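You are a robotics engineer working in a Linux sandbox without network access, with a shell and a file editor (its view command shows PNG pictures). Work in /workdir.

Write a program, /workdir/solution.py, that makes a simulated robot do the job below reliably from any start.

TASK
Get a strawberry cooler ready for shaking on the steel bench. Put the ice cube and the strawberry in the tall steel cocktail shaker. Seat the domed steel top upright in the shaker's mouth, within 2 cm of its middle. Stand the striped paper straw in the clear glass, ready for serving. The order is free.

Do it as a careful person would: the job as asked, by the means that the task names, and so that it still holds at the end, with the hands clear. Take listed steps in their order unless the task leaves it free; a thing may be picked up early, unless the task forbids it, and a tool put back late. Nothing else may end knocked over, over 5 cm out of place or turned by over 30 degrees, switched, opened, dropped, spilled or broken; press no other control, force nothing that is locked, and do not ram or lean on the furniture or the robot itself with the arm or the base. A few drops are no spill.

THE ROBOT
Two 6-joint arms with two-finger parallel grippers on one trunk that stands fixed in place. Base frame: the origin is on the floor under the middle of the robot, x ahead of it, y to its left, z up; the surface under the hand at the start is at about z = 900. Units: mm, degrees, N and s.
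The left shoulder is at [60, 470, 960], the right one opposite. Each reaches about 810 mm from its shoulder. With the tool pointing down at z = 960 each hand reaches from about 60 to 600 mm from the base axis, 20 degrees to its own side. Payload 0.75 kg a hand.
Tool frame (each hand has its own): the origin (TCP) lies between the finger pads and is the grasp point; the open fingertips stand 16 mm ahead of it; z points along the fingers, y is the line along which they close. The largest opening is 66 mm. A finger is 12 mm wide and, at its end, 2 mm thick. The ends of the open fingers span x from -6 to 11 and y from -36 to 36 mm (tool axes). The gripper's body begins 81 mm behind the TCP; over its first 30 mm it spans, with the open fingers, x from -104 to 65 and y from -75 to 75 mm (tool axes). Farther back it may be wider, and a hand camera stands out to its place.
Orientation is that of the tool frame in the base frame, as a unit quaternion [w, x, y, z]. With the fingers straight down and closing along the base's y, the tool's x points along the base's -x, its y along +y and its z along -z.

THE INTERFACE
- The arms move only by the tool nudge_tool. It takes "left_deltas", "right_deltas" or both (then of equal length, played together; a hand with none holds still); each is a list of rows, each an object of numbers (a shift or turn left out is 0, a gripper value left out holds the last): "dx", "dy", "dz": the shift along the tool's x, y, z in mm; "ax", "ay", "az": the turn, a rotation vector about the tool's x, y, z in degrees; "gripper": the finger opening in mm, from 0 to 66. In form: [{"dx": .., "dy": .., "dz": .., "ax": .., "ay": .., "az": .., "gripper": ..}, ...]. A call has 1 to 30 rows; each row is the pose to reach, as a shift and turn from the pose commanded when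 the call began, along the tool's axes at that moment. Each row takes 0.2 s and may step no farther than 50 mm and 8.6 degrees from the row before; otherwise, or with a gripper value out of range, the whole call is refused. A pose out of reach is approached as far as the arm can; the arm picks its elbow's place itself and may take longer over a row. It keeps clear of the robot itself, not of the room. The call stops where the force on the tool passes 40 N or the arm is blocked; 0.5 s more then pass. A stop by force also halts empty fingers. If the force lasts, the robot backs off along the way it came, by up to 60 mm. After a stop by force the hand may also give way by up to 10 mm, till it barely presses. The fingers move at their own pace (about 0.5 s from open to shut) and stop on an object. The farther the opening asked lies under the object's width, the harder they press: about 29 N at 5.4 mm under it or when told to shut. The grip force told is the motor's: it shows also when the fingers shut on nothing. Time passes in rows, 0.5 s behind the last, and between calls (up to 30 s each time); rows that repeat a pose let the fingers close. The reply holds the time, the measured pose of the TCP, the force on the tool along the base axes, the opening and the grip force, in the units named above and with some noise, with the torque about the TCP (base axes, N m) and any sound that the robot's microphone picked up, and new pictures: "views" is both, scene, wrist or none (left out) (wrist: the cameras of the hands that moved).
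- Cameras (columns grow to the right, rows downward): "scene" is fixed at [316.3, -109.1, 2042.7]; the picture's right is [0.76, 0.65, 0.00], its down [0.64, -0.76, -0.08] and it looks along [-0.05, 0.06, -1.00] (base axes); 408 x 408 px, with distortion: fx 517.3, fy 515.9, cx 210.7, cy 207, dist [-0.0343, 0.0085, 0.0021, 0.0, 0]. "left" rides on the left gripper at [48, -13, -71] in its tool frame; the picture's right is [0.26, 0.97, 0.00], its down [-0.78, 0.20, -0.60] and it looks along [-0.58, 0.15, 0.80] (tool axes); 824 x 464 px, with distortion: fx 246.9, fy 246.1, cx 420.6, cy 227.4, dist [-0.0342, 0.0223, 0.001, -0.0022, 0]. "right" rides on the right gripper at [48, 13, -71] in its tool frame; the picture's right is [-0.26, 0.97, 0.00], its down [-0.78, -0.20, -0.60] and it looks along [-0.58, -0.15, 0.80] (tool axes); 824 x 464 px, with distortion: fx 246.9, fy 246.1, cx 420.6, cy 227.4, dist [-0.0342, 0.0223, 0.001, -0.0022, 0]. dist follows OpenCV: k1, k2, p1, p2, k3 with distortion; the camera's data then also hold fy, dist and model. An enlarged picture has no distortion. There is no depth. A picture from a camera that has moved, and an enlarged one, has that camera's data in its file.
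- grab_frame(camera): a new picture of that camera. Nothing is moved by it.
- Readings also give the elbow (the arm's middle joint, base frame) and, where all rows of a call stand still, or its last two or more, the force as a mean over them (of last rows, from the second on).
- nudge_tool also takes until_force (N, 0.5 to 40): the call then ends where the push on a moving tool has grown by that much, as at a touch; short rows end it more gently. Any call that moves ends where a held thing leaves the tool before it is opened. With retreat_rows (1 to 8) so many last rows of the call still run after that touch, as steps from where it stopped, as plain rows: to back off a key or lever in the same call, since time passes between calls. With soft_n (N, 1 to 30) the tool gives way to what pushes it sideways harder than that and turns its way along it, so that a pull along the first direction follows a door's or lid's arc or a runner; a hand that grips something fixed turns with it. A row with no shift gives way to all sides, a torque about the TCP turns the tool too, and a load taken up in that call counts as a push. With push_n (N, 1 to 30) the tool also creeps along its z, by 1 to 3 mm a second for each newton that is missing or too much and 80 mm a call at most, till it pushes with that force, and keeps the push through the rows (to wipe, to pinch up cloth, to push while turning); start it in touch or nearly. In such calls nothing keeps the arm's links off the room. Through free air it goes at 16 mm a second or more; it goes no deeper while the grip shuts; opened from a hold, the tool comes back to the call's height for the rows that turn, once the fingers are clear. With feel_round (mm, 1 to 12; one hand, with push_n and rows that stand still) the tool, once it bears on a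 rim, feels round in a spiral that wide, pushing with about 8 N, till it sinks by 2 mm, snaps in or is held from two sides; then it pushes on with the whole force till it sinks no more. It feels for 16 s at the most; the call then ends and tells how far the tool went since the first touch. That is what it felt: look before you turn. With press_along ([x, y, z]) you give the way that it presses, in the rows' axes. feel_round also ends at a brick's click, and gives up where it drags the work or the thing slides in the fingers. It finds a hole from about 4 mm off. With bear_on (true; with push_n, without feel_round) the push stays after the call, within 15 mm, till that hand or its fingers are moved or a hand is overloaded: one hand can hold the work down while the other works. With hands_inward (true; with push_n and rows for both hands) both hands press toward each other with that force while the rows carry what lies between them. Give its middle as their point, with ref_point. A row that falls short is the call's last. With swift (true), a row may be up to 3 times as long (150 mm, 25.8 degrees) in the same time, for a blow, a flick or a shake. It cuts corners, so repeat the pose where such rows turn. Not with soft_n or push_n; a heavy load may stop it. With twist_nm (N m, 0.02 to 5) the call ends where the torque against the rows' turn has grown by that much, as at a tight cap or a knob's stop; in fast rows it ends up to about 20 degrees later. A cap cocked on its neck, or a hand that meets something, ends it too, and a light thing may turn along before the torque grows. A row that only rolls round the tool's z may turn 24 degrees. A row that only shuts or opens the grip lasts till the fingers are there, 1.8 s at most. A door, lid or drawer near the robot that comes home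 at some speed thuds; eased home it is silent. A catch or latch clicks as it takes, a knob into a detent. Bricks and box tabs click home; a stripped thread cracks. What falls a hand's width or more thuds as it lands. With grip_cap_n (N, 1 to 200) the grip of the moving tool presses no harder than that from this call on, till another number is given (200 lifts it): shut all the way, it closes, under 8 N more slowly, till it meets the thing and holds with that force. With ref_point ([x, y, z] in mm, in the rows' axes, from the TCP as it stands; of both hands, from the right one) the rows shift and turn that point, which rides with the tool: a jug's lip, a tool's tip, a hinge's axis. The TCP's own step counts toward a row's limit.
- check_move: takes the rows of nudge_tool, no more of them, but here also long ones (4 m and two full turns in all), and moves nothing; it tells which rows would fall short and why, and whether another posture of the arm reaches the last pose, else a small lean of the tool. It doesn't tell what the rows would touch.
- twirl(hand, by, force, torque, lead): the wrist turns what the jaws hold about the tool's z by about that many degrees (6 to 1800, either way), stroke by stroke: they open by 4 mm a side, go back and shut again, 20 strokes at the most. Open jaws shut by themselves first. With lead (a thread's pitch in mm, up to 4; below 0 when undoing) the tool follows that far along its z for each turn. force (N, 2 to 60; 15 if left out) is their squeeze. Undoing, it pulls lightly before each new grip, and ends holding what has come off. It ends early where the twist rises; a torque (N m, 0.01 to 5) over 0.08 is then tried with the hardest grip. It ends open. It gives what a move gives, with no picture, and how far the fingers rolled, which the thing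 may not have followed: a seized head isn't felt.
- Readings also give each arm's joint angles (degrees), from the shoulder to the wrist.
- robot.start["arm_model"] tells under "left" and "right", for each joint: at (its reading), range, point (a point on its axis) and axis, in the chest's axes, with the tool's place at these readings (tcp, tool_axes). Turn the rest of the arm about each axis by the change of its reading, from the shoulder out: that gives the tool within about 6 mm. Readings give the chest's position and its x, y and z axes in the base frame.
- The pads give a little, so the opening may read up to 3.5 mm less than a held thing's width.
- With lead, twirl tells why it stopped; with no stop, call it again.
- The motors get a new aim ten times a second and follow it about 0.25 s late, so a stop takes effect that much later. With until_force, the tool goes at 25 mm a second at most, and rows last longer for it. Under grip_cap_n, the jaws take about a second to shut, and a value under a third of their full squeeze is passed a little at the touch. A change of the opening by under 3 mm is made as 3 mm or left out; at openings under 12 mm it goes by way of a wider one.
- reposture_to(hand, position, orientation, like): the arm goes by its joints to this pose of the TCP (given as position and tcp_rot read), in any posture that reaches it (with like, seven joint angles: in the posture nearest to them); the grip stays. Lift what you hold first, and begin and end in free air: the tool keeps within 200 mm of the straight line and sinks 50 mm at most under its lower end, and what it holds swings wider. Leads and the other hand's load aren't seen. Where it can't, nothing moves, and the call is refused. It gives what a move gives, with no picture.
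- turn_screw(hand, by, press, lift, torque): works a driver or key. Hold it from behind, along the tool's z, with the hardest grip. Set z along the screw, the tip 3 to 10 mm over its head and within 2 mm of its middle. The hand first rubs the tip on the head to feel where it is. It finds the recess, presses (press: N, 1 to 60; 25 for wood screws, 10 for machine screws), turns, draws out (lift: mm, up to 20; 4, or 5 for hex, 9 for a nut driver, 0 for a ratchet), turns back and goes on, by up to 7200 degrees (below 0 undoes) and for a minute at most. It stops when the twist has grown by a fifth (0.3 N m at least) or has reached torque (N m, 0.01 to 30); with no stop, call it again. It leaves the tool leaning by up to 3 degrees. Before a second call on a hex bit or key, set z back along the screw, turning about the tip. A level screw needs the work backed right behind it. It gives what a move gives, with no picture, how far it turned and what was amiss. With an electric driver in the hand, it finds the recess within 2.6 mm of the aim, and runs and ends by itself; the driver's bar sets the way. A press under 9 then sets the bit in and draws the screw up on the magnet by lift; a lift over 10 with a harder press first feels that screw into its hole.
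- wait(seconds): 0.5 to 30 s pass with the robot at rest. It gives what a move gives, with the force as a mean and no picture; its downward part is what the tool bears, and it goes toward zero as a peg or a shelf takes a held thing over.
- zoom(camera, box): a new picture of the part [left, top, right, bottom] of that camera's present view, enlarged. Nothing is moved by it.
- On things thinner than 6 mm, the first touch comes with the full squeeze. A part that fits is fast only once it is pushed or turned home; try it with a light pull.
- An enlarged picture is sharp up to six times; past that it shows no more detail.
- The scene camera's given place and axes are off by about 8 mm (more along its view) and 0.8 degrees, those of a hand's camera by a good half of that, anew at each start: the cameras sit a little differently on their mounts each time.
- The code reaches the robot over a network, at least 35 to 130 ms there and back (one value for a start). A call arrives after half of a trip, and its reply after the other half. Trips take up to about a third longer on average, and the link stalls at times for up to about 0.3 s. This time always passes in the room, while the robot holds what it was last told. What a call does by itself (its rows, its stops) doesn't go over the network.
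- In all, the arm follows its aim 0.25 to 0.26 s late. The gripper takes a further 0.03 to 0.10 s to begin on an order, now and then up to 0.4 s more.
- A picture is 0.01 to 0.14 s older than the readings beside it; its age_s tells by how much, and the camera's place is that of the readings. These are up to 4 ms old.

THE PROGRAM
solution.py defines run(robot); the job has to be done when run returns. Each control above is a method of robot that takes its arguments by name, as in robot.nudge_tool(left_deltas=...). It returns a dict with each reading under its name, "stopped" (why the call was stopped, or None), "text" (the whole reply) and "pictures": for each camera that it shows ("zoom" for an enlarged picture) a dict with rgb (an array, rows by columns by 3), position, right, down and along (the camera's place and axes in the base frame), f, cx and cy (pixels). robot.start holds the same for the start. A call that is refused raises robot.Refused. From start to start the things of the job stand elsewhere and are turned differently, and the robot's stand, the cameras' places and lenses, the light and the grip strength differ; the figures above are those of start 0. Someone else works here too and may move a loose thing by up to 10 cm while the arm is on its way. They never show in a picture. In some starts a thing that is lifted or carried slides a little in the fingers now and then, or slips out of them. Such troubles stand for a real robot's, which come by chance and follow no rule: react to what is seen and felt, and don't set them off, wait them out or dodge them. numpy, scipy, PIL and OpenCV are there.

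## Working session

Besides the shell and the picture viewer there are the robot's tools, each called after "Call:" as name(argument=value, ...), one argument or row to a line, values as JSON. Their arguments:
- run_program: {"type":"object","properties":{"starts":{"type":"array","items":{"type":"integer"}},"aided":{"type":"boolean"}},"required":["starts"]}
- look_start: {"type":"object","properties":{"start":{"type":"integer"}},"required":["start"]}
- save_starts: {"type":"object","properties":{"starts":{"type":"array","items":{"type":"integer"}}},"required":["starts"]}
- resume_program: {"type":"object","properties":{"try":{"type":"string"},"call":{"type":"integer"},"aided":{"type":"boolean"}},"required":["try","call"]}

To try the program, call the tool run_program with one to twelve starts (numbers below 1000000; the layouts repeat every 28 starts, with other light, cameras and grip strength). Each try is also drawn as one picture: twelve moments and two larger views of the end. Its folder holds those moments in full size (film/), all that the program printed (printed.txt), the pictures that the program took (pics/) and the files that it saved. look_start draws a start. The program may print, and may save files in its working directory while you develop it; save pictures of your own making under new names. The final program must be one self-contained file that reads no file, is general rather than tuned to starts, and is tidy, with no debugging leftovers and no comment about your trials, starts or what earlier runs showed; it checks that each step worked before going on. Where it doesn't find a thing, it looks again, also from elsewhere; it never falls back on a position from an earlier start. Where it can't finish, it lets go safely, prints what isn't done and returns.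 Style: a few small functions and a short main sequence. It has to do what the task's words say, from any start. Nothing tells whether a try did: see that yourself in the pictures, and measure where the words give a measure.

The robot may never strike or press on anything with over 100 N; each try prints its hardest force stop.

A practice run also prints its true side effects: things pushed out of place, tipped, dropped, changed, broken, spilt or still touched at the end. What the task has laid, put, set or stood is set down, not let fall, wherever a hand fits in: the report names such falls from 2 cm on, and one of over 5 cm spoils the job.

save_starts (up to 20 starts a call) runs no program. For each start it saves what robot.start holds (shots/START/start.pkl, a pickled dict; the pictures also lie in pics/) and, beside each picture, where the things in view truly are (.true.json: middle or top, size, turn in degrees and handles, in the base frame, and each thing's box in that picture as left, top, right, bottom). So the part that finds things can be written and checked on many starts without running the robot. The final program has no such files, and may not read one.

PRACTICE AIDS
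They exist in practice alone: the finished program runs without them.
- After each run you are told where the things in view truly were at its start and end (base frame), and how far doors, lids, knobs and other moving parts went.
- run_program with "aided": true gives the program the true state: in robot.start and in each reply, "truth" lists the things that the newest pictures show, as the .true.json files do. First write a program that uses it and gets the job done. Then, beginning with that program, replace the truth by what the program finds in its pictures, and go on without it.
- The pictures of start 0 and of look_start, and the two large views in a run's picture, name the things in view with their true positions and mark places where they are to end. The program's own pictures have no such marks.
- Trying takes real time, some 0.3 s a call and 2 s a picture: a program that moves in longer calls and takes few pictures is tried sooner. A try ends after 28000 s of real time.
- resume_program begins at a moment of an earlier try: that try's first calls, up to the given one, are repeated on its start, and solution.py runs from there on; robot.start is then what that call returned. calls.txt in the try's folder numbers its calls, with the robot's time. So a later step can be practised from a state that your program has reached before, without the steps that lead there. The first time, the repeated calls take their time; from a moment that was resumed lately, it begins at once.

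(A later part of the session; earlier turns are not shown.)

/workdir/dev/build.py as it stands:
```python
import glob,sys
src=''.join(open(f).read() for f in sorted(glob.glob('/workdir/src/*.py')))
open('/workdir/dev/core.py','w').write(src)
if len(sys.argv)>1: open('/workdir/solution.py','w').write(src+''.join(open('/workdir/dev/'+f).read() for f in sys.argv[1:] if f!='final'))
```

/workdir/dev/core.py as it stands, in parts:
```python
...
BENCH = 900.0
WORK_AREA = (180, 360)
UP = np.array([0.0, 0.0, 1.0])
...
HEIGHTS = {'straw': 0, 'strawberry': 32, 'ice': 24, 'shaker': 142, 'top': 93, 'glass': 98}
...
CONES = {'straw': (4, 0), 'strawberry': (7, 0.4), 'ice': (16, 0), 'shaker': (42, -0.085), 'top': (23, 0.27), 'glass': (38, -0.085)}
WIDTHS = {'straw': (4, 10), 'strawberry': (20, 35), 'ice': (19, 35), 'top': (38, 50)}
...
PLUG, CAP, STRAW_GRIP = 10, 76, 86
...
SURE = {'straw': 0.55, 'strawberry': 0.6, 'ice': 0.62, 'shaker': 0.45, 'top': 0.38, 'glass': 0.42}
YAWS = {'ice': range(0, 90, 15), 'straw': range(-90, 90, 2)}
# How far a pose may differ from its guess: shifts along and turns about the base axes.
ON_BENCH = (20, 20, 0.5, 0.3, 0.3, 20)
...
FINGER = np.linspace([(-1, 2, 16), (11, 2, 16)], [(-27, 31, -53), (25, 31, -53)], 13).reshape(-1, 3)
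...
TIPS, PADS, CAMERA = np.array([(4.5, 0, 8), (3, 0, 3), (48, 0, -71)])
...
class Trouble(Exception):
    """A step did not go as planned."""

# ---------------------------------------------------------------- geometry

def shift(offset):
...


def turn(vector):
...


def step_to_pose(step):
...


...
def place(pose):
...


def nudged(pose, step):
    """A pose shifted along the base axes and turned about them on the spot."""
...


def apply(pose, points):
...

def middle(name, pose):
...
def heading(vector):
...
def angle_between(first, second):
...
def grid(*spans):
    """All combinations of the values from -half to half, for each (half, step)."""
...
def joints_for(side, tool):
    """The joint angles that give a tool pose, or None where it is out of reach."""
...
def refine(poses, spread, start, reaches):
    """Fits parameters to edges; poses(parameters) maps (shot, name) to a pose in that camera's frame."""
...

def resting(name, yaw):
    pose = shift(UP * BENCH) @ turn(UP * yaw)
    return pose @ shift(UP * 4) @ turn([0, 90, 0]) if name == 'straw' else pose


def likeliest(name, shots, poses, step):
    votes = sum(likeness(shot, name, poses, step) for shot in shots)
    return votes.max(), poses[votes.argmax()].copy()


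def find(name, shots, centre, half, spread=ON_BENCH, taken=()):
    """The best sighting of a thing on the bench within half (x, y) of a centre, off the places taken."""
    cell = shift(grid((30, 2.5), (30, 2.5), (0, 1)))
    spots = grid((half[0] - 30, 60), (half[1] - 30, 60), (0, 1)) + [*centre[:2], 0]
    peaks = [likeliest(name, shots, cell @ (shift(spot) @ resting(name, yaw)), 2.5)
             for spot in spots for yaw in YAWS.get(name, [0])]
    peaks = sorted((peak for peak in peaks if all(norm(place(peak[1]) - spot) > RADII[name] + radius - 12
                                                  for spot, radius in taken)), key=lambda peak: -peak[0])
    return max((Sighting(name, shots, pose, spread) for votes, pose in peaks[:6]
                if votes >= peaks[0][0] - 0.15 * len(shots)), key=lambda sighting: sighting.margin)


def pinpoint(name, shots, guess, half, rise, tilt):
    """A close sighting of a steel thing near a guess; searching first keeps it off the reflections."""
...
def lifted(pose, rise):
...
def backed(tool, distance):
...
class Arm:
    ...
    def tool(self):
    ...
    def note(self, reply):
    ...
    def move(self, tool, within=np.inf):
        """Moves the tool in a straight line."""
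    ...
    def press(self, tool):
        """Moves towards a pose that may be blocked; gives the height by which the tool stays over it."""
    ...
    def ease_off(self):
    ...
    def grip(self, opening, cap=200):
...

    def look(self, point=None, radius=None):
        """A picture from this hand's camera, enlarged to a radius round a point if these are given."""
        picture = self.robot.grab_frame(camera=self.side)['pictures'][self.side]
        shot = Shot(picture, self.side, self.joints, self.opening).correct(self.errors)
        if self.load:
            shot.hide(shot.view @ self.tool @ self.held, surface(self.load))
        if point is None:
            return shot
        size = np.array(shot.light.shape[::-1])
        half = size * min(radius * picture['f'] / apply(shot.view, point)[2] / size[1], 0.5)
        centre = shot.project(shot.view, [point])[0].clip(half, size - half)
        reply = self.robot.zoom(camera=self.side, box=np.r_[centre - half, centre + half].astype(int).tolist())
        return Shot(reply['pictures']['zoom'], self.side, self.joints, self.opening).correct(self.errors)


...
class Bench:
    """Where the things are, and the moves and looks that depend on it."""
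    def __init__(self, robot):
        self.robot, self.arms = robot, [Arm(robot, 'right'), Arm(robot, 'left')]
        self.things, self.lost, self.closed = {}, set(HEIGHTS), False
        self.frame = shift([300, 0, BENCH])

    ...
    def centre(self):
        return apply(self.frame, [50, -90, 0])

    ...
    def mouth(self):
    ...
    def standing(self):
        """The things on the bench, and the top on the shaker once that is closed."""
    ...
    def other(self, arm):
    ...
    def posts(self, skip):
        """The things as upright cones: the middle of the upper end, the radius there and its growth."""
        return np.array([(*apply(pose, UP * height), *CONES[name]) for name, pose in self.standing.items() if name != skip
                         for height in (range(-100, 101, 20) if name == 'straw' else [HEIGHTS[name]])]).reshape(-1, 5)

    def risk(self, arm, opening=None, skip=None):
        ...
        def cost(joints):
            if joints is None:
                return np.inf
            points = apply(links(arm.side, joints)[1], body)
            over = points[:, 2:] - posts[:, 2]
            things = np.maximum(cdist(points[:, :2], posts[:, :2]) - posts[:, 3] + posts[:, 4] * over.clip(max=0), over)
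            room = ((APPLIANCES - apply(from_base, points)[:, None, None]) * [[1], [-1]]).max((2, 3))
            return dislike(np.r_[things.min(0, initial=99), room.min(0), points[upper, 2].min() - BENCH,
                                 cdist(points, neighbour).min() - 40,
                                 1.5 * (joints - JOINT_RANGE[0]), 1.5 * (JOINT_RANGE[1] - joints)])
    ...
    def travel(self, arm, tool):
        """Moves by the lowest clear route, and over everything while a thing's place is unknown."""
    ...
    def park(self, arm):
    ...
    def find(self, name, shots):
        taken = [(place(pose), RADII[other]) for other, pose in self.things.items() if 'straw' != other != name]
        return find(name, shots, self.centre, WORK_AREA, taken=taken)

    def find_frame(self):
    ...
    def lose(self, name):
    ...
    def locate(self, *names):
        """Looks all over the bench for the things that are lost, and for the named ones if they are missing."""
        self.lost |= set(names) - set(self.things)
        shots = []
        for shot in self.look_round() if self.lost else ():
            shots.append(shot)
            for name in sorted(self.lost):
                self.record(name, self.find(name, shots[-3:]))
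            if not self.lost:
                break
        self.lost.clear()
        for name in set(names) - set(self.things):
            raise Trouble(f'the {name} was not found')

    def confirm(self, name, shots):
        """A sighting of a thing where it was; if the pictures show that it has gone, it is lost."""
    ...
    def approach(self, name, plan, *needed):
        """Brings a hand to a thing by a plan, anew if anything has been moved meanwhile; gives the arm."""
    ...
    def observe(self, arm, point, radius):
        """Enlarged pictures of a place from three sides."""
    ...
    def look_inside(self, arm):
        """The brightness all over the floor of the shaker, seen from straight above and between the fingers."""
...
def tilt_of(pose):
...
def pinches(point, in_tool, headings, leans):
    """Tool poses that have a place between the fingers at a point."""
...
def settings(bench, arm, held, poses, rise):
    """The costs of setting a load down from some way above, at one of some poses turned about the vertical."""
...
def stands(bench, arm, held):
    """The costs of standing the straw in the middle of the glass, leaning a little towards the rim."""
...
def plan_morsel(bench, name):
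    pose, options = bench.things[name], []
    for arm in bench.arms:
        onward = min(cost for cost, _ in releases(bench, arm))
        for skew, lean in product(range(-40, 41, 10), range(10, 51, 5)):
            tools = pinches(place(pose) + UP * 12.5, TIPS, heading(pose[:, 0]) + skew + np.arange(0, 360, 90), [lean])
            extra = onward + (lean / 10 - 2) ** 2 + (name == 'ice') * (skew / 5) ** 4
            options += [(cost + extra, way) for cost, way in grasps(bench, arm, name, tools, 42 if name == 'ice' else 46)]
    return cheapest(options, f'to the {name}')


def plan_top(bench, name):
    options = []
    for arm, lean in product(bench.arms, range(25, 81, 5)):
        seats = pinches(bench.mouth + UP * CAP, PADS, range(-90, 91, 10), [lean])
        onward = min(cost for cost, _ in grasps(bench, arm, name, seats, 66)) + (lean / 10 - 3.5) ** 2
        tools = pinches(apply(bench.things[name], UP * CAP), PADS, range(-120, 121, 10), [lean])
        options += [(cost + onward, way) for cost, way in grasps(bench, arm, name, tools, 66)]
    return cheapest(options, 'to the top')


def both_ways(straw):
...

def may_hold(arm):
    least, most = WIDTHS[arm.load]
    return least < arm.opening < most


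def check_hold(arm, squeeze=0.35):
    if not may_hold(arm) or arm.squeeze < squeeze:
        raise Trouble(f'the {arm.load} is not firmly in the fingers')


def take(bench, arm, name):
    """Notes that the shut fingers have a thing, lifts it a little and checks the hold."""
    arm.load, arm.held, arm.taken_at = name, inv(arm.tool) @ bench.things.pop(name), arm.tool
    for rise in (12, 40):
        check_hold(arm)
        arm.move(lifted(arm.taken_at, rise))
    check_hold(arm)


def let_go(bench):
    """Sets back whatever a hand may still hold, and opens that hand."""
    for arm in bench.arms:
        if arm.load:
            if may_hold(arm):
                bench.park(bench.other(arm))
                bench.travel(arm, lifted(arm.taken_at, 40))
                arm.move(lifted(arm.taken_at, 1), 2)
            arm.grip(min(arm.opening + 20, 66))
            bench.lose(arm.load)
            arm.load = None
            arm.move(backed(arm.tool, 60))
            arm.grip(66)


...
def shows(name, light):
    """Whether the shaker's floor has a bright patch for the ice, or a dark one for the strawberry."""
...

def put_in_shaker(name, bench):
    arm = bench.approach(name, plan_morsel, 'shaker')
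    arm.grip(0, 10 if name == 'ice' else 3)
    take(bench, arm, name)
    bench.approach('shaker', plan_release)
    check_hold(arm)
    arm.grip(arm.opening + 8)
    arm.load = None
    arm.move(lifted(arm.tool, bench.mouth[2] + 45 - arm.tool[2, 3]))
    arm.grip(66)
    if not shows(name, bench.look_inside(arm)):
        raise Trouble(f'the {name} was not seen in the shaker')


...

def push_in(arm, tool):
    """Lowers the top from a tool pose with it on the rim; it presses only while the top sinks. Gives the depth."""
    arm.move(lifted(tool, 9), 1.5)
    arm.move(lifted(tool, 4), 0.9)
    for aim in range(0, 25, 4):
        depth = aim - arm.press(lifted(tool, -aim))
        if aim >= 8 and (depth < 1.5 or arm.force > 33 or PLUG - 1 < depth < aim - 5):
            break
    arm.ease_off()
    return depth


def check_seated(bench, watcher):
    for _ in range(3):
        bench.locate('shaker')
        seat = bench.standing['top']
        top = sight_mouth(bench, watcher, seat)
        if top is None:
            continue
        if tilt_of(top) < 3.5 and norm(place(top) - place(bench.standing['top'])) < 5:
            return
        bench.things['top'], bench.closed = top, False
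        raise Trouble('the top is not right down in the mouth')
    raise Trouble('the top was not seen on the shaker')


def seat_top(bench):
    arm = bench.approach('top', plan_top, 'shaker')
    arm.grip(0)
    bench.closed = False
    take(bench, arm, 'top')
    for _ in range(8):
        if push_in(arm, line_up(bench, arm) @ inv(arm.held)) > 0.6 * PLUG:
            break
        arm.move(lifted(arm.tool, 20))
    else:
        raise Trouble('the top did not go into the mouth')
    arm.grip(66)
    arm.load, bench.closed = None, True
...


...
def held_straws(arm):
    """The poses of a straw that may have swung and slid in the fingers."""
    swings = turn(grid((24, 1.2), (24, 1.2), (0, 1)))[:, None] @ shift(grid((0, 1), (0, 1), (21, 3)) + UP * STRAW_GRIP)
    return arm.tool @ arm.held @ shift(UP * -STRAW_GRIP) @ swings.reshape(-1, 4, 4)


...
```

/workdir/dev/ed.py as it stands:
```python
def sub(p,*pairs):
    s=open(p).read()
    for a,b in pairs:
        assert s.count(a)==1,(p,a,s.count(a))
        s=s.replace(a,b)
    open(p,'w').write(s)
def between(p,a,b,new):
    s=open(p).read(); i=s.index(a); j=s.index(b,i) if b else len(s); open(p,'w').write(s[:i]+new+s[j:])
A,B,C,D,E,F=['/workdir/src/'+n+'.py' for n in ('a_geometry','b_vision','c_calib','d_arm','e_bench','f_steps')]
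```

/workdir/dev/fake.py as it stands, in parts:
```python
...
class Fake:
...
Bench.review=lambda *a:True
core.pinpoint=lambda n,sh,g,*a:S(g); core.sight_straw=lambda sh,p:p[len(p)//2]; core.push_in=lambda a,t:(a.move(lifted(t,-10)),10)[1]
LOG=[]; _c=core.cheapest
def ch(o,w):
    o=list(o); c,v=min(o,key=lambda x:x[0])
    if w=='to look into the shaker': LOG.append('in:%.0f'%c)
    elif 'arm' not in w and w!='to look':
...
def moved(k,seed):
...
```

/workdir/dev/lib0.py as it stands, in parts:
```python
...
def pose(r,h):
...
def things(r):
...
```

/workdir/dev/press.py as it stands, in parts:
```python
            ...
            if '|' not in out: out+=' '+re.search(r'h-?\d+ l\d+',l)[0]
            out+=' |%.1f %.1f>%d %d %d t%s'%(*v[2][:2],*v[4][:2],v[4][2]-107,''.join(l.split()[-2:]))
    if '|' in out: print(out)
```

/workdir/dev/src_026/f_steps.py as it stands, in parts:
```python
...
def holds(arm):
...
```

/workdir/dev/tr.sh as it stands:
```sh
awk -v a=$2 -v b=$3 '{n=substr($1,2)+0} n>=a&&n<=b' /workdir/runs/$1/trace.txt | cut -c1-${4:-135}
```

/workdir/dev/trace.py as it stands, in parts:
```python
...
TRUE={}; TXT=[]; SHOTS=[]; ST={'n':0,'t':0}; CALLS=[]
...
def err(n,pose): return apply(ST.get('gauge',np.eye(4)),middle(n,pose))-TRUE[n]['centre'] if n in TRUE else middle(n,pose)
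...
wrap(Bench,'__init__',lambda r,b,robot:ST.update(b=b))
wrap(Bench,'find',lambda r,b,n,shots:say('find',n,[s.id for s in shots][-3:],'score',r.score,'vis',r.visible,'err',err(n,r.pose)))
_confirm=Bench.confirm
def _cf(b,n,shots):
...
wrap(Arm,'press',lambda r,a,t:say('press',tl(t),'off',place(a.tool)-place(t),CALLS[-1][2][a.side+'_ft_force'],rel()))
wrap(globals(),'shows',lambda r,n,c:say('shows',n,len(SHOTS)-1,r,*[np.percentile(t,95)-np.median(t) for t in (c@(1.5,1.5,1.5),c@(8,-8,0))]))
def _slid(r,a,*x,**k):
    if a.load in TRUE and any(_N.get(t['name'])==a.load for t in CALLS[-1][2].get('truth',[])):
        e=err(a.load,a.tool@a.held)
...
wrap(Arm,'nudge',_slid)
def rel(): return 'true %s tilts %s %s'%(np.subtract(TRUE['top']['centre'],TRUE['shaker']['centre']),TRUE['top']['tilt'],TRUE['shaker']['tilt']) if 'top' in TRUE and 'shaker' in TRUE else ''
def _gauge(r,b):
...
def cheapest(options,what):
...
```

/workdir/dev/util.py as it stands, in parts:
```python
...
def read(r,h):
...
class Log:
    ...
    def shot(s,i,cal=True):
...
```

```bash
cd /workdir && grep -hE "\] X|TROU" runs/039*/trace.txt | sed -E 's/ +/ /g'| cut -c1-200
```

```text
[41 635s] X 168.00 13.7 0,0:15/2,0 0,-1:13/1,0 0,1:8/2,0 -1,1:4/2,0 [532.0, -221.0, 985.0]
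```

```bash
cd /workdir && cat > dev/t.py <<'E'
import re,glob
for d in sorted(glob.glob('/workdir/runs/037*')):
    out=''
    for l in open(d+'/trace.txt'):
        v=[[float(x) for x in re.findall(r'-?\d[\d.]*',g)] for g in re.findall(r'\[([^]]*)\]',l)]
        if 'pinpoint top' in l:
            if '|' in out: print(out)
            out=d[-2:]; aim=0
        if '] press' in l: out+=' |%d: %.1f (%d) F%d'%(aim,aim-v[2][2],117-v[4][2],v[3][2]); aim+=4
    if '|' in out: print(out)
E
python3 dev/t.py; sh dev/tr.sh 039_start8 30 41 150 | sed -E 's/ +/ /g'; sh dev/tr.sh 038_start8 20 30 150 | sed -E 's/ +/ /g'
```

```text
10 |0: -0.2 (0) F0 |4: 3.9 (4) F11 |8: 4.1 (4) F9 |12: 7.1 (7) F9 |16: 9.6 (9) F18
12 |0: -3.0 (-3) F9 |4: -0.3 (0) F7 |8: 1.3 (2) F14
12 |0: -0.6 (0) F9 |4: 1.1 (1) F10 |8: 5.9 (6) F6 |12: 9.2 (10) F14 |16: 9.3 (10) F19
14 |0: -0.1 (0) F9 |4: 0.1 (0) F9 |8: 1.5 (2) F14 |12: 9.7 (9) F11 |16: 10.1 (10) F10
17 |0: -0.5 (-1) F5 |4: 2.9 (3) F5 |8: 2.9 (3) F1 |12: 5.8 (6) F3 |16: 7.1 (7) F7 |20: 9.4 (9) F12
22 |0: -0.9 (-1) F5 |4: 1.2 (1) F6 |8: 1.5 (1) F12 |12: 1.3 (1) F16
22 |0: -2.7 (-5) F2 |4: 0.2 (-2) F-4 |8: 2.5 (0) F7 |12: 3.0 (1) F11 |16: 3.1 (2) F12 |20: 4.2 (3) F15 |24: 4.4 (3) F15
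22 |0: 0.7 (0) F6 |4: 1.3 (0) F9 |8: 2.0 (1) F11 |12: 4.0 (4) F10 |16: 8.1 (8) F13 |20: 9.5 (8) F13
t5 |0: -2.2 (-2) F7 |4: 0.6 (1) F9 |8: 5.5 (6) F9 |12: 8.9 (10) F11 |16: 9.0 (10) F18
t8 |0: 0.4 (0) F7 |4: 0.7 (1) F9 |8: 1.7 (1) F18 |12: 2.2 (1) F19 |16: 2.7 (2) F21 |20: 3.3 (2) F22 |24: 4.0 (3) F23
[31 624s] move right [ 526. -221. 1133.] h8 l36 off [-0.4 1.3 0. ] [-12.4, -7.0, -9.6]
[34 627s] move right [ 526. -221. 1130.] h8 l36 off [ 0.5 -0.1 -1.2] [-1.1, -0.1, 4.4]
[36 629s] move right [ 527. -221. 1127.] h8 l36 off [-0.2 0.2 0.3] [3.9, 2.8, 6.4]
[37 630s] press [ 527. -221. 1124.] h8 l36 off [-0. -0.8 3.7] [15.1, 10.7, 4.7] true [ 0. 0. 122.] tilts 2 0
[38 631s] press [ 527. -221. 1121.] h8 l36 off [-0.7 -1. 4.6] [19.4, 11.3, 9.5] true [ 0. -1. 120.] tilts 1 0
[39 633s] press [ 527. -221. 1118.] h8 l36 off [-0.3 0.7 2.7] [-3.9, -3.5, 0.3] true [ 0. 1. 115.] tilts 2 0
[40 634s] press [ 527. -221. 1115.] h8 l36 off [0.3 0.8 1.7] [7.5, 6.5, 11.7] true [ -1. 1. 111.] tilts 2 0
[41 635s] truth moved shaker [532.0, -219.0, 971.0] [532.0, -221.0, 985.0] 0
[41 635s] move right [ 527. -220. 1134.] h8 l36 off [ 1.4 -1.4 -4. ] [-16.9, -11.5, -15.1]
[41 635s] X 168.00 13.7 0,0:15/2,0 0,-1:13/1,0 0,1:8/2,0 -1,1:4/2,0 [532.0, -221.0, 985.0]
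[41 635s] end; real 101.39 cpu 1.93
[22 611s] move right [ 535. -220. 1133.] h29 l26 off [0. 1. 1.7] [-13.5, -7.8, -8.0]
[24 614s] move right [ 535. -220. 1124.] h29 l26 off [ 0.1 -0.2 -0.3] [-11.8, -6.0, -7.2]
[25 615s] press [ 542. -216. 1123.] h29 l26 off [ 0.6 0.7 -1.1] [-21.7, -11.1, -15.3] true [ 9. 4. 116.] tilts 9 1
[26 617s] truth moved ice [530.0, -218.0, 917.0] [533.0, -218.0, 916.0] 180
[26 617s] truth moved strawberry [532.0, -213.0, 941.0] [534.0, -211.0, 940.0] 108
[26 617s] press [ 541. -217. 1119.] h29 l27 off [-5.1 -1.2 14.5] [23.0, 11.5, 12.4] true [ 2. 2. 127.] tilts 7 0
[27 618s] press [ 536. -219. 1115.] h29 l31 off [-4.1 -2.7 13.1] [18.2, 10.3, 7.3] true [ 0. -1. 122.] tilts 4 0
[28 620s] press [ 529. -223. 1111.] h29 l35 off [-2.8 -1.1 12.9] [18.5, 9.3, 8.5] true [ -3. -2. 118.] tilts 2 0
[29 621s] press [ 529. -223. 1108.] h29 l35 off [-0.7 -0.6 13.9] [2.3, -0.5, 12.5] true [ -2. -2. 116.] tilts 1 0
```

```bash
cd /workdir && cat > dev/t.py <<'E'
from util import *
import re
R=[]
for d in sorted(glob.glob('/workdir/runs/037*')+glob.glob('/workdir/runs/026*')+glob.glob('/workdir/runs/038*')):
    L=Log(d); t=open(d+'/trace.txt').read()
    for ids,sc in re.findall(r'pinpoint top (\[.*?\]) score (\S+)',t):
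        S=[L.shot(i) for i in eval(ids)]; T=S[-1].truth; tt,ts=np.array(T['top']['centre']),np.array(T['shaker']['centre'])
        held=[a for a in S[0].e['arms'] if a[2]=='top']
        g=S[0].things.get('shaker')
        if g is None or T['top']['tilt']>8: continue
        g=shift(place(g)*[1,1,0]+UP*900); top=held[0][1]@held[0][3] if held else lifted(g,132)
        a=pinpoint('shaker',S,g,16,0,0); b=pinpoint('shaker',S,lifted(g,8),12,12,0); c=pinpoint('top',S,top,12,10,9)
        def poses(x): return {(s,n):step_to_pose(np.r_[x[12+3*i:15+3*i],0,0,0])@s.view@nudged(p,x[6*k:6*k+6]) for i,s in enumerate(S) for k,(n,p) in enumerate((('shaker',b.pose),('top',c.pose)))}
        x,_=refine(poses,(5,5,5,.2,.2,1,5,5,5,9,9,1)+(.3,)*9,np.zeros(21),(1.2,.8,.6))
        e=lambda s,t:middle('top',t)-apply(s,UP*142)-(tt-ts-UP*71)
        r=[e(a.pose,c.pose),e(b.pose,c.pose),e(nudged(b.pose,x[:6]),nudged(c.pose,x[6:12])),middle('top',c.pose)-place(a.pose)*[1,1,0]-UP*971-(tt-ts)]
        print(d[-11:],bool(held),'%.2f %.2f %.2f'%(a.score,b.score,c.score),'z %.1f/%d'%(b.pose[2,3],ts[2]-71),*r[1:3])
        if ts[2]<973: R.append(r)
R=np.array(R); np.set_printoptions(precision=2); print(R.mean(0),R.std(0))
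E
python3 dev/t.py; cat dev/o1.txt dev/o2.txt | wc -l; grep -h "<" dev/o1.txt dev/o2.txt | sed -E 's/16 shots.*\[[0-9]+s\]//; s/ (in|haker|ice|berry|top|straw|glass)L?:[0-9]{1,2}(\([^)]*\)[ed0-9-]*)?\b//g'
```

```text
/026_start1 True 0.68 0.68 0.63 z 898.3/900 [-0.1  1.3  1.7] [-0.   1.3  1.6]
/026_start1 True 0.67 0.71 0.64 z 898.1/900 [0.  1.  1.3] [0.2 1.2 1.5]
/026_start1 True 0.68 0.68 0.64 z 899.7/900 [ 0.5  0.1 -0. ] [0.6 0.1 0.1]
/026_start1 False 0.56 0.55 0.61 z 898.9/900 [ 0.4 -0.8  0.4] [ 0.4 -0.8  0.6]
026_start11 True 0.67 0.68 0.57 z 899.4/900 [0.8 0.2 1. ] [0.7 0.3 0.9]
026_start11 False 0.51 0.50 0.63 z 900.1/900 [-0.2 -0.3  0.4] [ 0.3 -0.3  0.2]
026_start26 True 0.73 0.73 0.58 z 900.0/900 [-0.2 -2.  -0.4] [-0.  -2.2 -0.6]
026_start26 False 0.47 0.50 0.60 z 898.3/900 [ 1.  -0.3  0.7] [ 1.2 -0.4  0.6]
/026_start3 True 0.65 0.66 0.58 z 899.3/900 [-0.9  0.2  1.9] [-0.6 -0.1  1.6]
/026_start3 False 0.47 0.41 0.57 z 903.5/900 [-0.9  1.3 -3.4] [-0.8  1.4 -3.5]
/026_start7 True 0.78 0.78 0.56 z 900.1/900 [0.2 0.9 1.2] [0.3 0.3 1.3]
/026_start7 False 0.41 0.40 0.59 z 899.2/900 [0.  0.6 1.2] [0.2 0.6 1.3]
037_start10 True 0.69 0.70 0.57 z 900.4/900 [-0.4  0.2  0.8] [-0.1  0.1  0.5]
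037_start10 False 0.48 0.48 0.66 z 900.5/900 [ 0.1 -0.4  0.9] [ 0.2 -0.3  0.9]
037_start12 True 0.65 0.68 0.64 z 898.7/900 [-1.2  2.2  1.9] [-1.2  2.   1.8]
037_start12 True 0.72 0.74 0.63 z 898.6/900 [-1.5  2.3  2. ] [-1.4  2.1  1.7]
037_start12 False 0.50 0.51 0.66 z 899.3/900 [ 0.8 -1.   1.1] [ 0.9 -0.9  1.2]
037_start14 True 0.79 0.79 0.60 z 899.9/900 [-0.3 -0.   0.3] [-0.2  0.1  0.2]
037_start14 False 0.51 0.50 0.67 z 900.3/900 [ 2.  -1.7 -0.4] [ 2.1 -2.  -0.4]
037_start17 True 0.66 0.67 0.59 z 899.9/900 [ 0.5 -0.4 -0.2] [ 0.4 -0.2  0.2]
037_start17 False 0.51 0.50 0.56 z 899.8/900 [ 0.1 -1.3  1. ] [-0.  -1.   1.2]
037_start22 True 0.82 0.83 0.59 z 899.9/900 [-0.8  0.7 -0.6] [-0.6  0.7 -0.7]
037_start22 True 0.71 0.73 0.62 z 899.6/900 [-0.6  0.9  0.5] [0.2 0.3 0.4]
037_start22 True 0.85 0.84 0.60 z 899.9/900 [ 0.   0.6 -0.4] [ 0.3  0.5 -0.4]
037_start22 False 0.46 0.46 0.66 z 899.9/900 [ 1.  -1.2  0.1] [ 0.7 -0.9  0.2]
/037_start5 True 0.72 0.71 0.61 z 899.7/900 [0.6 0.5 1.3] [0.7 0.6 1.2]
/037_start5 False 0.56 0.56 0.63 z 899.3/900 [0.  0.5 1.6] [0.  0.6 1.6]
/037_start8 True 0.80 0.81 0.59 z 899.4/900 [0.3 0.8 1. ] [0.2 1.  1.1]
/037_start8 True 0.24 0.39 0.52 z 920.3/922 [-2.5 -0.6 -0.1] [-2.6 -0.6 -0.2]
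/038_start8 True 0.92 0.91 0.59 z 899.7/900 [-1.2  1.4  0.8] [-1.5  1.6  0.7]
/038_start8 True 0.55 0.46 0.59 z 908.4/900 [-0.9  0.8 -9.1] [-0.5  0.6 -9.2]
/038_start8 True 0.88 0.89 0.59 z 899.5/900 [-0.7  0.4 -0.1] [-0.2 -0.  -0.2]
/038_start8 True 0.76 0.76 0.53 z 897.9/900 [ 0.8 -0.2  0.7] [0.7 0.  0.9]
/038_start8 True 0.89 0.91 0.56 z 899.3/900 [-0.9  1.1  0.4] [-0.8  1.4  0.7]
[[ 0.19 -0.36  0.31]
 [-0.04  0.25  0.29]
 [ 0.07  0.23  0.28]
 [-0.07 -0.54  0.13]] [[0.77 0.93 0.71]
 [0.77 0.99 1.94]
 [0.74 0.99 1.94]
 [0.91 1.03 0.7 ]]
178
  File "/workdir/dev/fake.py", line 65, in <module>
  File "/workdir/dev/fake.py", line 64, in <lambda>
11:2 ice [21. 80.]  iceL:912(h-63 l15)e80 <trouble: there is no clear way to the ice> <not done: put the ice cube in the shaker> 261s [-99, -95, -68]
```

```bash
cd /workdir && tail -n 12 dev/o1.txt | cut -c1-170; wc -l dev/o1.txt dev/o2.txt; tail -n 1 dev/o2.txt;  grep -hE ":[0-9]{3}|!" dev/o1.txt dev/o2.txt | sed -E 's/16 shots.*\[[0-9]+s\]//; s/ (in|haker|ice|berry|top|straw|glass)L?:[0-9]{1,2}(\([^)]*\)[ed0-9-]*)?\b//g; s/ [0-9]+s \[.*//'
```

```text
    ~~~~^^^^^^^
  File "/workdir/dev/core.py", line 985, in put_in_shaker
    arm = bench.approach(name, plan_morsel, 'shaker')
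  File "/workdir/dev/core.py", line 808, in approach
    arm, stops, opening = plan(self, name)
                          ~~~~^^^^^^^^^^^^
  File "/workdir/dev/core.py", line 908, in plan_morsel
    return cheapest(options, f'to the {name}')
  File "/workdir/dev/fake.py", line 40, in ch
    LOG.append('%s%s:%.0f(h%.0f l%.0f)'%(w.split()[-1][-5:],'L' if isinstance(v,tuple) and v[0].side=='left' else '',c,heading(t[:,2]),angle_between(t[:3,2],-UP))+'e%.0f'
                                                                                                                                                                          
TypeError: 'NoneType' object is not subscriptable
   94 dev/o1.txt
   84 dev/o2.txt
  178 total
27:5 glass [-73.  -6.] 16 shots [89s] ice:8(h11 l20)e122 haker:6(h50 l35)e79d5 in:5 berry:7(h60 l20)e101 haker:6(h50 l35)e79d5 in:5 top:2(h40 l40)e117 haker:0(h47 l40)e74 strawL:10(h1 l15)e82 glass:1(h-70 l90)e146 287s [-99, -39, -99, -16]
0:0 straw [49. 13.]  strawL:108(h-3 l15)e79
1:0 straw [ 84. -21.]  strawL:109(h-3 l33)e73
4:0 straw [ 71. -26.]  strawL:110(h5 l33)e76
5:0 straw [65. 23.]  strawL:107(h-2 l15)e82
6:0 straw [81. -6.]  strawL:110(h5 l33)e78
7:0 straw [ 10. -60.]  strawL:159(h-3 l45)e50
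8:0 straw [ 48. -51.]  strawL:108(h-5 l33)e65
9:0 straw [ 44. -47.]  strawL:108(h-6 l33)e68
10:0 straw [ 58. -16.]  haker:-1(h40 l25)e78d12 berry:-1(h65 l20)e102 haker:-1(h40 l25)e78d12 strawL:108(h1 l15)e82
11:0 straw [60. -7.]  strawL:110(h6 l33)e86
11:3 shaker [-47. -33.]  berry:112(h99 l30)e78
12:0 straw [22. 55.]  strawL:109(h1 l15)e98
13:0 straw [86. 45.]  strawL:107(h-1 l33)e99 l!171
14:0 straw [ -1. -53.]  l!161
15:0 straw [94. 11.]  strawL:107(h-3 l33)e80
15:3 shaker [ 36. -51.]  ice:122(h99 l50)e89
16:0 straw [56. 38.]  haker:-3(h40 l25)e100d12 haker:-3(h40 l25)e100d12 strawL:108(h-6 l33)e82
22:0 straw [70. 44.]  strawL:105(h-3 l33)e75
23:0 straw [82.  9.]  berry:162(h55 l50)e51 strawL:107(h0 l33)e74
11:2 ice [21. 80.]  iceL:912(h-63 l15)e80 <trouble: there is no clear way to the ice> <not done: put the ice cube in the shaker>
16:2 ice [ 76. -42.]  ice:408(h85 l20)e120 haker:-3(h40 l25)e100d12 haker:-3(h40 l25)e100d12
23:1 strawberry [11. 58.]  berryL:284(h-25 l20)e78 hakerL:283(h-40 l60)e48d-2
23:2 ice [ 53. -46.]  berry:151(h55 l50)e51
23:5 glass [-44.  66.]  berry:151(h55 l50)e51
```

```bash
cd /workdir && cat > dev/t.py <<'E'
from fake import *
T,l=moved(25,3); print(l,place(T['shaker']))
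L=Log('037_start12'); e=L.L['shots'][-1]; b=Bench(Fake(12)); B[0]=b; b.things=dict(e['things']); b.frame=L.L['frame']; b.closed=True; b.lost=set()
print({k:place(v) for k,v in b.things.items()})
for arm,(k,straw),(about,lean) in product(b.arms,enumerate(both_ways(b.things['straw'])),((0,55),(0, 45), (0, 33), (0, 15), (0, 0), (180, 0), (180, 15))):
    end=apply(straw,UP*-86); tool,=pinches(end,UP*12,[heading(straw[:,2])+about],[lean]); tool=lifted(tool, BENCH + 1.3 - apply(tool, FINGER)[:, 2].min())
    risk=b.risk(arm,30,'straw'); r=[risk(joints_for(arm.side,t)) for t in (backed(tool,130),backed(tool,55),tool,lifted(tool,40))]
    if max(r)<9000: print(arm.side,k,about,lean,np.round(r),round(min(c for c,_ in stands(b,arm,inv(tool)@straw))))
E
python3 dev/t.py
```

```text
shaker [18. 52.] [426.  -11.1 900. ]
{'shaker': array([358.3, -63. , 900.1]), 'glass': array([364.3, 148. , 900.5])}Traceback (most recent call last):
  File "/workdir/dev/t.py", line 5, in <module>
    for arm,(k,straw),(about,lean) in product(b.arms,enumerate(both_ways(b.things['straw'])),((0,55),(0, 45), (0, 33), (0, 15), (0, 0), (180, 0), (180, 15))):
                                                                         ~~~~~~~~^^^^^^^^^
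KeyError: 'straw'
```

```bash
cd /workdir && sed -i "s/^print({k:place/b.things['straw']=shift([-2.5,0,0])@truth(e['truth'].values())['straw']\nprint({k:place/" dev/t.py && python3 dev/t.py; grep -oE "^[0-9]+:[0-9]" dev/o1.txt | tail -n 1; tail -n 12 runs/037_start12/trace.txt | cut -c1-130
```

```text
shaker [18. 52.] [426.  -11.1 900. ]
{'shaker': array([358.3, -63. , 900.1]), 'glass': array([364.3, 148. , 900.5]), 'straw': array([380.5,  -9. , 904. ])}
23:0
[308 808s] travel left [ 156.   78. 1190.] h15 l35 off [ 0.5 -1.4 -4.4] cost 87.91
[309 808s] find straw [115, 116, 117] score 0.73 vis 3.00 err [ 0.6 -0.9 -0.1]
[309 808s] plan to the straw 686.31
[309 808s] TROUBLE there is no clear way to the straw
[309 808s] plan to the straw 686.31
[309 808s] TROUBLE there is no clear way to the straw
[309 808s] plan to the straw 686.31
[309 808s] TROUBLE there is no clear way to the straw
[309 808s] plan to the straw 686.31
[309 808s] TROUBLE there is no clear way to the straw
[310 822s] travel left [ 250.  400. 1170.] h-15 l10 off [-1.6  1.1  4.2] cost 76.40
[310 822s] end; real 1429.73 cpu 240.22Traceback (most recent call last):
  File "/workdir/dev/t.py", line 9, in <module>
    if max(r)<9000: print(arm.side,k,about,lean,np.round(r),round(min(c for c,_ in stands(b,arm,inv(tool)@straw))))
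                                                            ~~~~~^^^^^^^^^^^^^^^^^^^^^^^^^^^^^^^^^^^^^^^^^^^^^^^^^
OverflowError: cannot convert float infinity to integer
```

```bash
cd /workdir && sed -i "s/moved(25,3)/moved(23,3)/; s/,round(min/,np.round(min/" dev/t.py && python3 dev/t.py
```

```text
shaker [ 86. -14.] [667.  -22.2 900. ]
{'shaker': array([358.3, -63. , 900.1]), 'glass': array([364.3, 148. , 900.5]), 'straw': array([380.5,  -9. , 904. ])}
right 1 0 55 [  0.   0. 496.  78.] inf
right 1 0 45 [  0.   0. 482.  80.] 49.0
right 1 0 33 [  0.   1. 489.  81.] 5.0
right 1 0 15 [   3.  149. 1304.  170.] 1.0
right 1 0 0 [ 565.  795. 8353. 1399.] 2.0
left 1 0 55 [  0.   0. 496.  78.] 1.0
left 1 0 45 [  0.   0. 482.  80.] 1.0
left 1 0 33 [  0.   1. 489.  81.] 1.0
left 1 0 15 [  11.  149. 1304.  170.] 1.0
```

```bash
cd /workdir && cat > dev/t.py <<'E'
from ed import *
sub(A,('WORK_AREA = (180, 360)','WORK_AREA = (180, 420)'),
("YAWS = {'ice': range(0, 90, 15), 'straw': range(-90, 90, 2)}\n",
'''# How things rest on the bench, as a rule and after a fall: the height of their origin, their tilt and headings to try.
RESTING = {'ice': (0, 0, range(0, 90, 15)), 'straw': (4, 90, range(-90, 90, 2))}
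FALLEN = {'strawberry': (17.6, 110, range(0, 360, 30)), 'top': (45, 106, range(0, 360, 8))}
'''))
between(B,'def resting(','def likeliest','')
between(B,'def find(','    peaks = sorted(','''def find(name, shots, centre, half, spread=ON_BENCH, taken=(), rests=RESTING):
    """The best sighting of a thing on the bench within half (x, y) of a centre, off the places taken."""
    height, tilt, headings = rests.get(name, (0, 0, [0]))
    cell = shift(grid((30, 2.5), (30, 2.5), (0, 1)))
    spots = grid((half[0] - 30, 60), (half[1] - 30, 60), (0, 1)) + [*centre[:2], BENCH + height]
    peaks = [likeliest(name, shots, cell @ (shift(spot) @ turn(UP * towards) @ turn([0, tilt, 0])), 2.5)
             for spot, towards in product(spots, headings)]
''')
sub(D,('''    def look(self, point''','''    def holds(self, squeeze=0.35):
        least, most = WIDTHS[self.load]
        return least < self.opening < most and self.squeeze > squeeze

    def look(self, point'''))
sub(E,('apply(self.frame, [50, -90, 0])','apply(self.frame, [85, -120, 0])'),
('''        return np.array([(*apply(pose, UP * height), *CONES[name]) for name, pose in self.standing.items() if name != skip
                         for height in (range(-100, 101, 20) if name == 'straw' else [HEIGHTS[name]])]).reshape(-1, 5)''',
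'''        return np.array([(*middle(name, pose @ shift(UP * along)) + UP * HEIGHTS[name] / 2, *CONES[name])
                         for name, pose in self.standing.items() if name != skip
                         for along in (range(-100, 101, 20) if name == 'straw' else [0])]).reshape(-1, 5)'''),
('over.clip(max=0)','over.clip(-95, 0)'),
('''        return find(name, shots, self.centre, WORK_AREA, taken=taken)
''','''        ways = (RESTING, FALLEN) if name in self.dropped & set(FALLEN) else (RESTING,)
        return max((find(name, shots, self.centre, WORK_AREA, taken=taken, rests=rests) for rests in ways),
                   key=lambda sighting: sighting.margin)
'''),
('self.things, self.lost, self.closed = {}, set(HEIGHTS), False','self.things, self.lost, self.dropped, self.closed = {}, set(HEIGHTS), set(), False'),
('''            for name in sorted(self.lost):
''','''            for name in sorted(self.lost) if len(shots) > 1 else ():
'''))
sub(F,('''            tools = pinches(place(pose) + UP * 12.5, TIPS, heading(pose[:, 0]) + skew + np.arange(0, 360, 90), [lean])
''','''            tools = pinches(apply(pose, UP * 12.5), TIPS, heading(pose[:, 0]) + skew + np.arange(0, 360, 90), [lean])
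            tools = [tool for tool in tools if abs(tool[:, 1] @ pose[:, 2]) < 0.2]
'''),
('range(25, 81, 5)):','range(25, 96, 5)):'),
('''        tools = pinches(apply(bench.things[name], UP * CAP), PADS, range(-120, 121, 10), [lean])
''','''        tools = [tool for tool in bench.things[name] @ pinches(UP * CAP, PADS, range(0, 360, 10), [lean]) if abs(tool[2, 1]) < 0.17]
'''),
('''grid((0, 1), (0, 1), (21, 3)) + UP * STRAW_GRIP)''','''np.outer(STRAW_GRIP + np.arange(-6, 13, 3), UP))'''))
between(F,'def may_hold','def take','''def check_hold(arm, squeeze=0.35):
    if not arm.holds(squeeze):
        raise Trouble(f'the {arm.load} is not firmly in the fingers')


''')
between(F,'def let_go','# ------','''def let_go(bench, arm):
    """Sets a load back where it was taken, unless it has slipped out, and opens the hand."""
    arm.note(bench.robot.wait(seconds=2))
    if arm.holds():
        bench.park(bench.other(arm))
        bench.travel(arm, lifted(arm.taken_at, 40))
        arm.press(arm.taken_at)
    arm.grip(min(arm.opening + 20, 66))
    bench.lose(arm.load)
    bench.dropped.add(arm.load)
    arm.load = None
    arm.move(backed(arm.tool, 60))
    arm.grip(66)


''')
between(F,'def put_in_shaker','def push_in','''def carry_to_shaker(bench, name):
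    arm = bench.approach(name, plan_morsel, 'shaker')
    arm.grip(0, 10 if name == 'ice' else 3)
    take(bench, arm, name)
    bench.approach('shaker', plan_release)
    check_hold(arm)
    arm.grip(arm.opening + 8)
    arm.load = None
    arm.move(lifted(arm.tool, bench.mouth[2] + 45 - arm.tool[2, 3]))
    arm.grip(66)
    return arm


def put_in_shaker(name, bench):
    """A thing that slipped and is nowhere on the bench may have fallen in, so the look inside decides."""
    bench.locate('shaker')
    arm = carry_to_shaker(bench, name) if name in bench.things else bench.arms[0]
    if not shows(name, bench.look_inside(arm)):
        bench.lose(name)
        bench.dropped.add(name)
        raise Trouble(f'the {name} was not seen in the shaker')


# ---------------------------------------------------------------- the top

def sight_mouth(bench, watcher, top):
    """The pose of the top, which is expected at a pose over the shaker; None unless both are seen.

    The shaker stands on the bench, or hangs from the top if that has stuck in its mouth.
    """
    shots = bench.observe(watcher, bench.mouth + UP * 18, 85)
    top = pinpoint('top', shots, top, 12, 10, 9)
    levels = [(BENCH, 0)] + [(top.pose[2, 3] - HEIGHTS['shaker'] + 4, 4)] * (not bench.closed)
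    bench.things['shaker'] = max((pinpoint('shaker', shots, shift([*bench.mouth[:2], foot]), 16, play, 0)
                                  for foot, play in levels), key=lambda sighting: sighting.score).pose
    return top.pose if bench.confirm('shaker', shots) and top.margin > -0.05 else None


def line_up(bench, arm, tried):
    """Holds the top upright just over the mouth, as the other hand sees it; gives its pose on the rim."""
    for attempt in range(6):
        bench.locate('shaker')
        seat = cheapest(((cost + 40 * sum(angle_between(pose[:3, 0], old[:3, 0]) < 5 for old in tried), pose)
                         for cost, pose in settings(bench, arm, arm.held, [(bench.mouth, np.eye(4))], 30)), 'onto the shaker')
        bench.travel(arm, lifted(seat, 25) @ inv(arm.held))
        arm.move(lifted(seat, 16) @ inv(arm.held), 2)
        top = sight_mouth(bench, bench.other(arm), arm.tool @ arm.held)
        check_hold(arm)
        if top is not None:
            arm.held = inv(arm.tool) @ top
            if tilt_of(top) < 3 + attempt / 2:
                return shift(bench.mouth - place(seat)) @ seat
    raise Trouble('the top was not seen upright over the shaker')


''')
between(F,'def push_in','def check_seated','''def push_in(arm, tool, firmly):
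    """Lowers the top from a tool pose with it on the rim, and presses it home; False if it catches on the rim."""
    arm.move(lifted(tool, 9), 1.5)
    arm.move(lifted(tool, 4), 0.9)
    for aim in range(0, 31, 3):
        depth = aim - arm.press(lifted(tool, -aim))
        if depth < min(3.3, aim - 7) and not firmly:
            arm.move(lifted(tool, 16))
            return False
        if arm.force > 33 and depth < aim - 12 or PLUG - 1.2 < depth < aim - 6:
            break
    arm.ease_off()
    return True


''')
sub(F,('tilt_of(top) < 3.5 and norm(place(top) - place(bench.standing[\'top\'])) < 5','tilt_of(top) < 5 and norm(place(top) - place(bench.standing[\'top\'])) < 7'),
('''def seat_top(bench):
''','''def seat_top(bench):
    """The fit is tight, so a top that catches is lined up anew and turned a little."""
'''),
('''    for _ in range(8):
        if push_in(arm, line_up(bench, arm) @ inv(arm.held)) > 0.6 * PLUG:
            break
        arm.move(lifted(arm.tool, 20))
    else:
        raise Trouble('the top did not go into the mouth')
''','''    seats = []
    for tries_left in reversed(range(7)):
        seats.append(line_up(bench, arm, seats))
        stuck = bench.things['shaker'][2, 3] > BENCH + 8
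        if push_in(arm, seats[-1] @ inv(arm.held), stuck or not tries_left):
            break
'''),
('''            let_go(bench)
''','''            for arm in bench.arms:
                if arm.load:
                    let_go(bench, arm)
'''))
sub('/workdir/dev/trace.py',("*[np.percentile(t,95)-np.median(t) for t in (c@(1.5,1.5,1.5),c@(8,-8,0))]","*np.diff(np.percentile(c,[15,60,90]))"),
("TRUE['top']['tilt'],TRUE['shaker']['tilt'])","'y%.0f '%((TRUE['top']['yaw']-TRUE['shaker']['yaw'])%(360/14))+str(TRUE['top']['tilt']),TRUE['shaker']['tilt'])"),
("'err',err(n,r.pose)))\n_confirm","'err',err(n,r.pose),'tilt',round(tilt_of(r.pose)),TRUE.get(n,{}).get('tilt')))\n_confirm"),
("if a.load in TRUE and any(","if a.load in TRUE and 'gripper' not in x[0][0] and any("))
sub('/workdir/dev/press.py',("l)[0]","l)[0]+' '+l.split()[-3]"),("' |%.1f %.1f>%d %d %d t%s'%(*v[2][:2],*v[4][:2],v[4][2]-107,''.join(l.split()[-2:]))","(' |%d %d %d t%s'%(*v[4][:2],v[4][2]-107,''.join(l.split()[-2:])) if len(v)>4 else ' |%.1f'%v[2][2])"))
sub('/workdir/dev/fake.py',('lambda a,t:(a.move','lambda a,t,f:(a.move'),("if w=='to look into the shaker'","if c>1e5: LOG.append('inf')\n    elif w=='to look into the shaker'"))
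E
python3 dev/t.py && python3 dev/fake.py 0 23 25 && python3 dev/build.py trace.py
```

```text
0  16 shots [88s] ice:10(h9 l20)e102 haker:6(h50 l35)e75d5 in:6 berry:6(h63 l15)e116 haker:6(h50 l35)e75d5 in:6 top:3(h19 l40)e141 haker:1(h50 l40)e70 strawL:9(h-3 l15)e80 glass:1(h-60 l90)e131 291s [-99, -32, -73, -51]
23  16 shots [85s] ice:74(h7 l20)e99 haker:73(h40 l60)e54d-2 in:18 berry:151(h55 l50)e51 haker:73(h40 l60)e54d-2 in:18 top:27(h14 l75)e108 haker:9(h30 l75)e61 strawL:7(h0 l15)e74 glass:1(h-10 l90)e106 308s [-65, -62, -99, -56]
25  16 shots [88s] ice:20(h-10 l30)e85 haker:5(h50 l30)e74d5 in:5 berry:10(h37 l30)e111 haker:5(h50 l30)e74d5 in:5 top:2(h51 l40)e106 haker:0(h50 l40)e75 strawL:10(h6 l0)e92 glass:1(h-20 l75)e127 292s [-32, -62, -99, -68]
```

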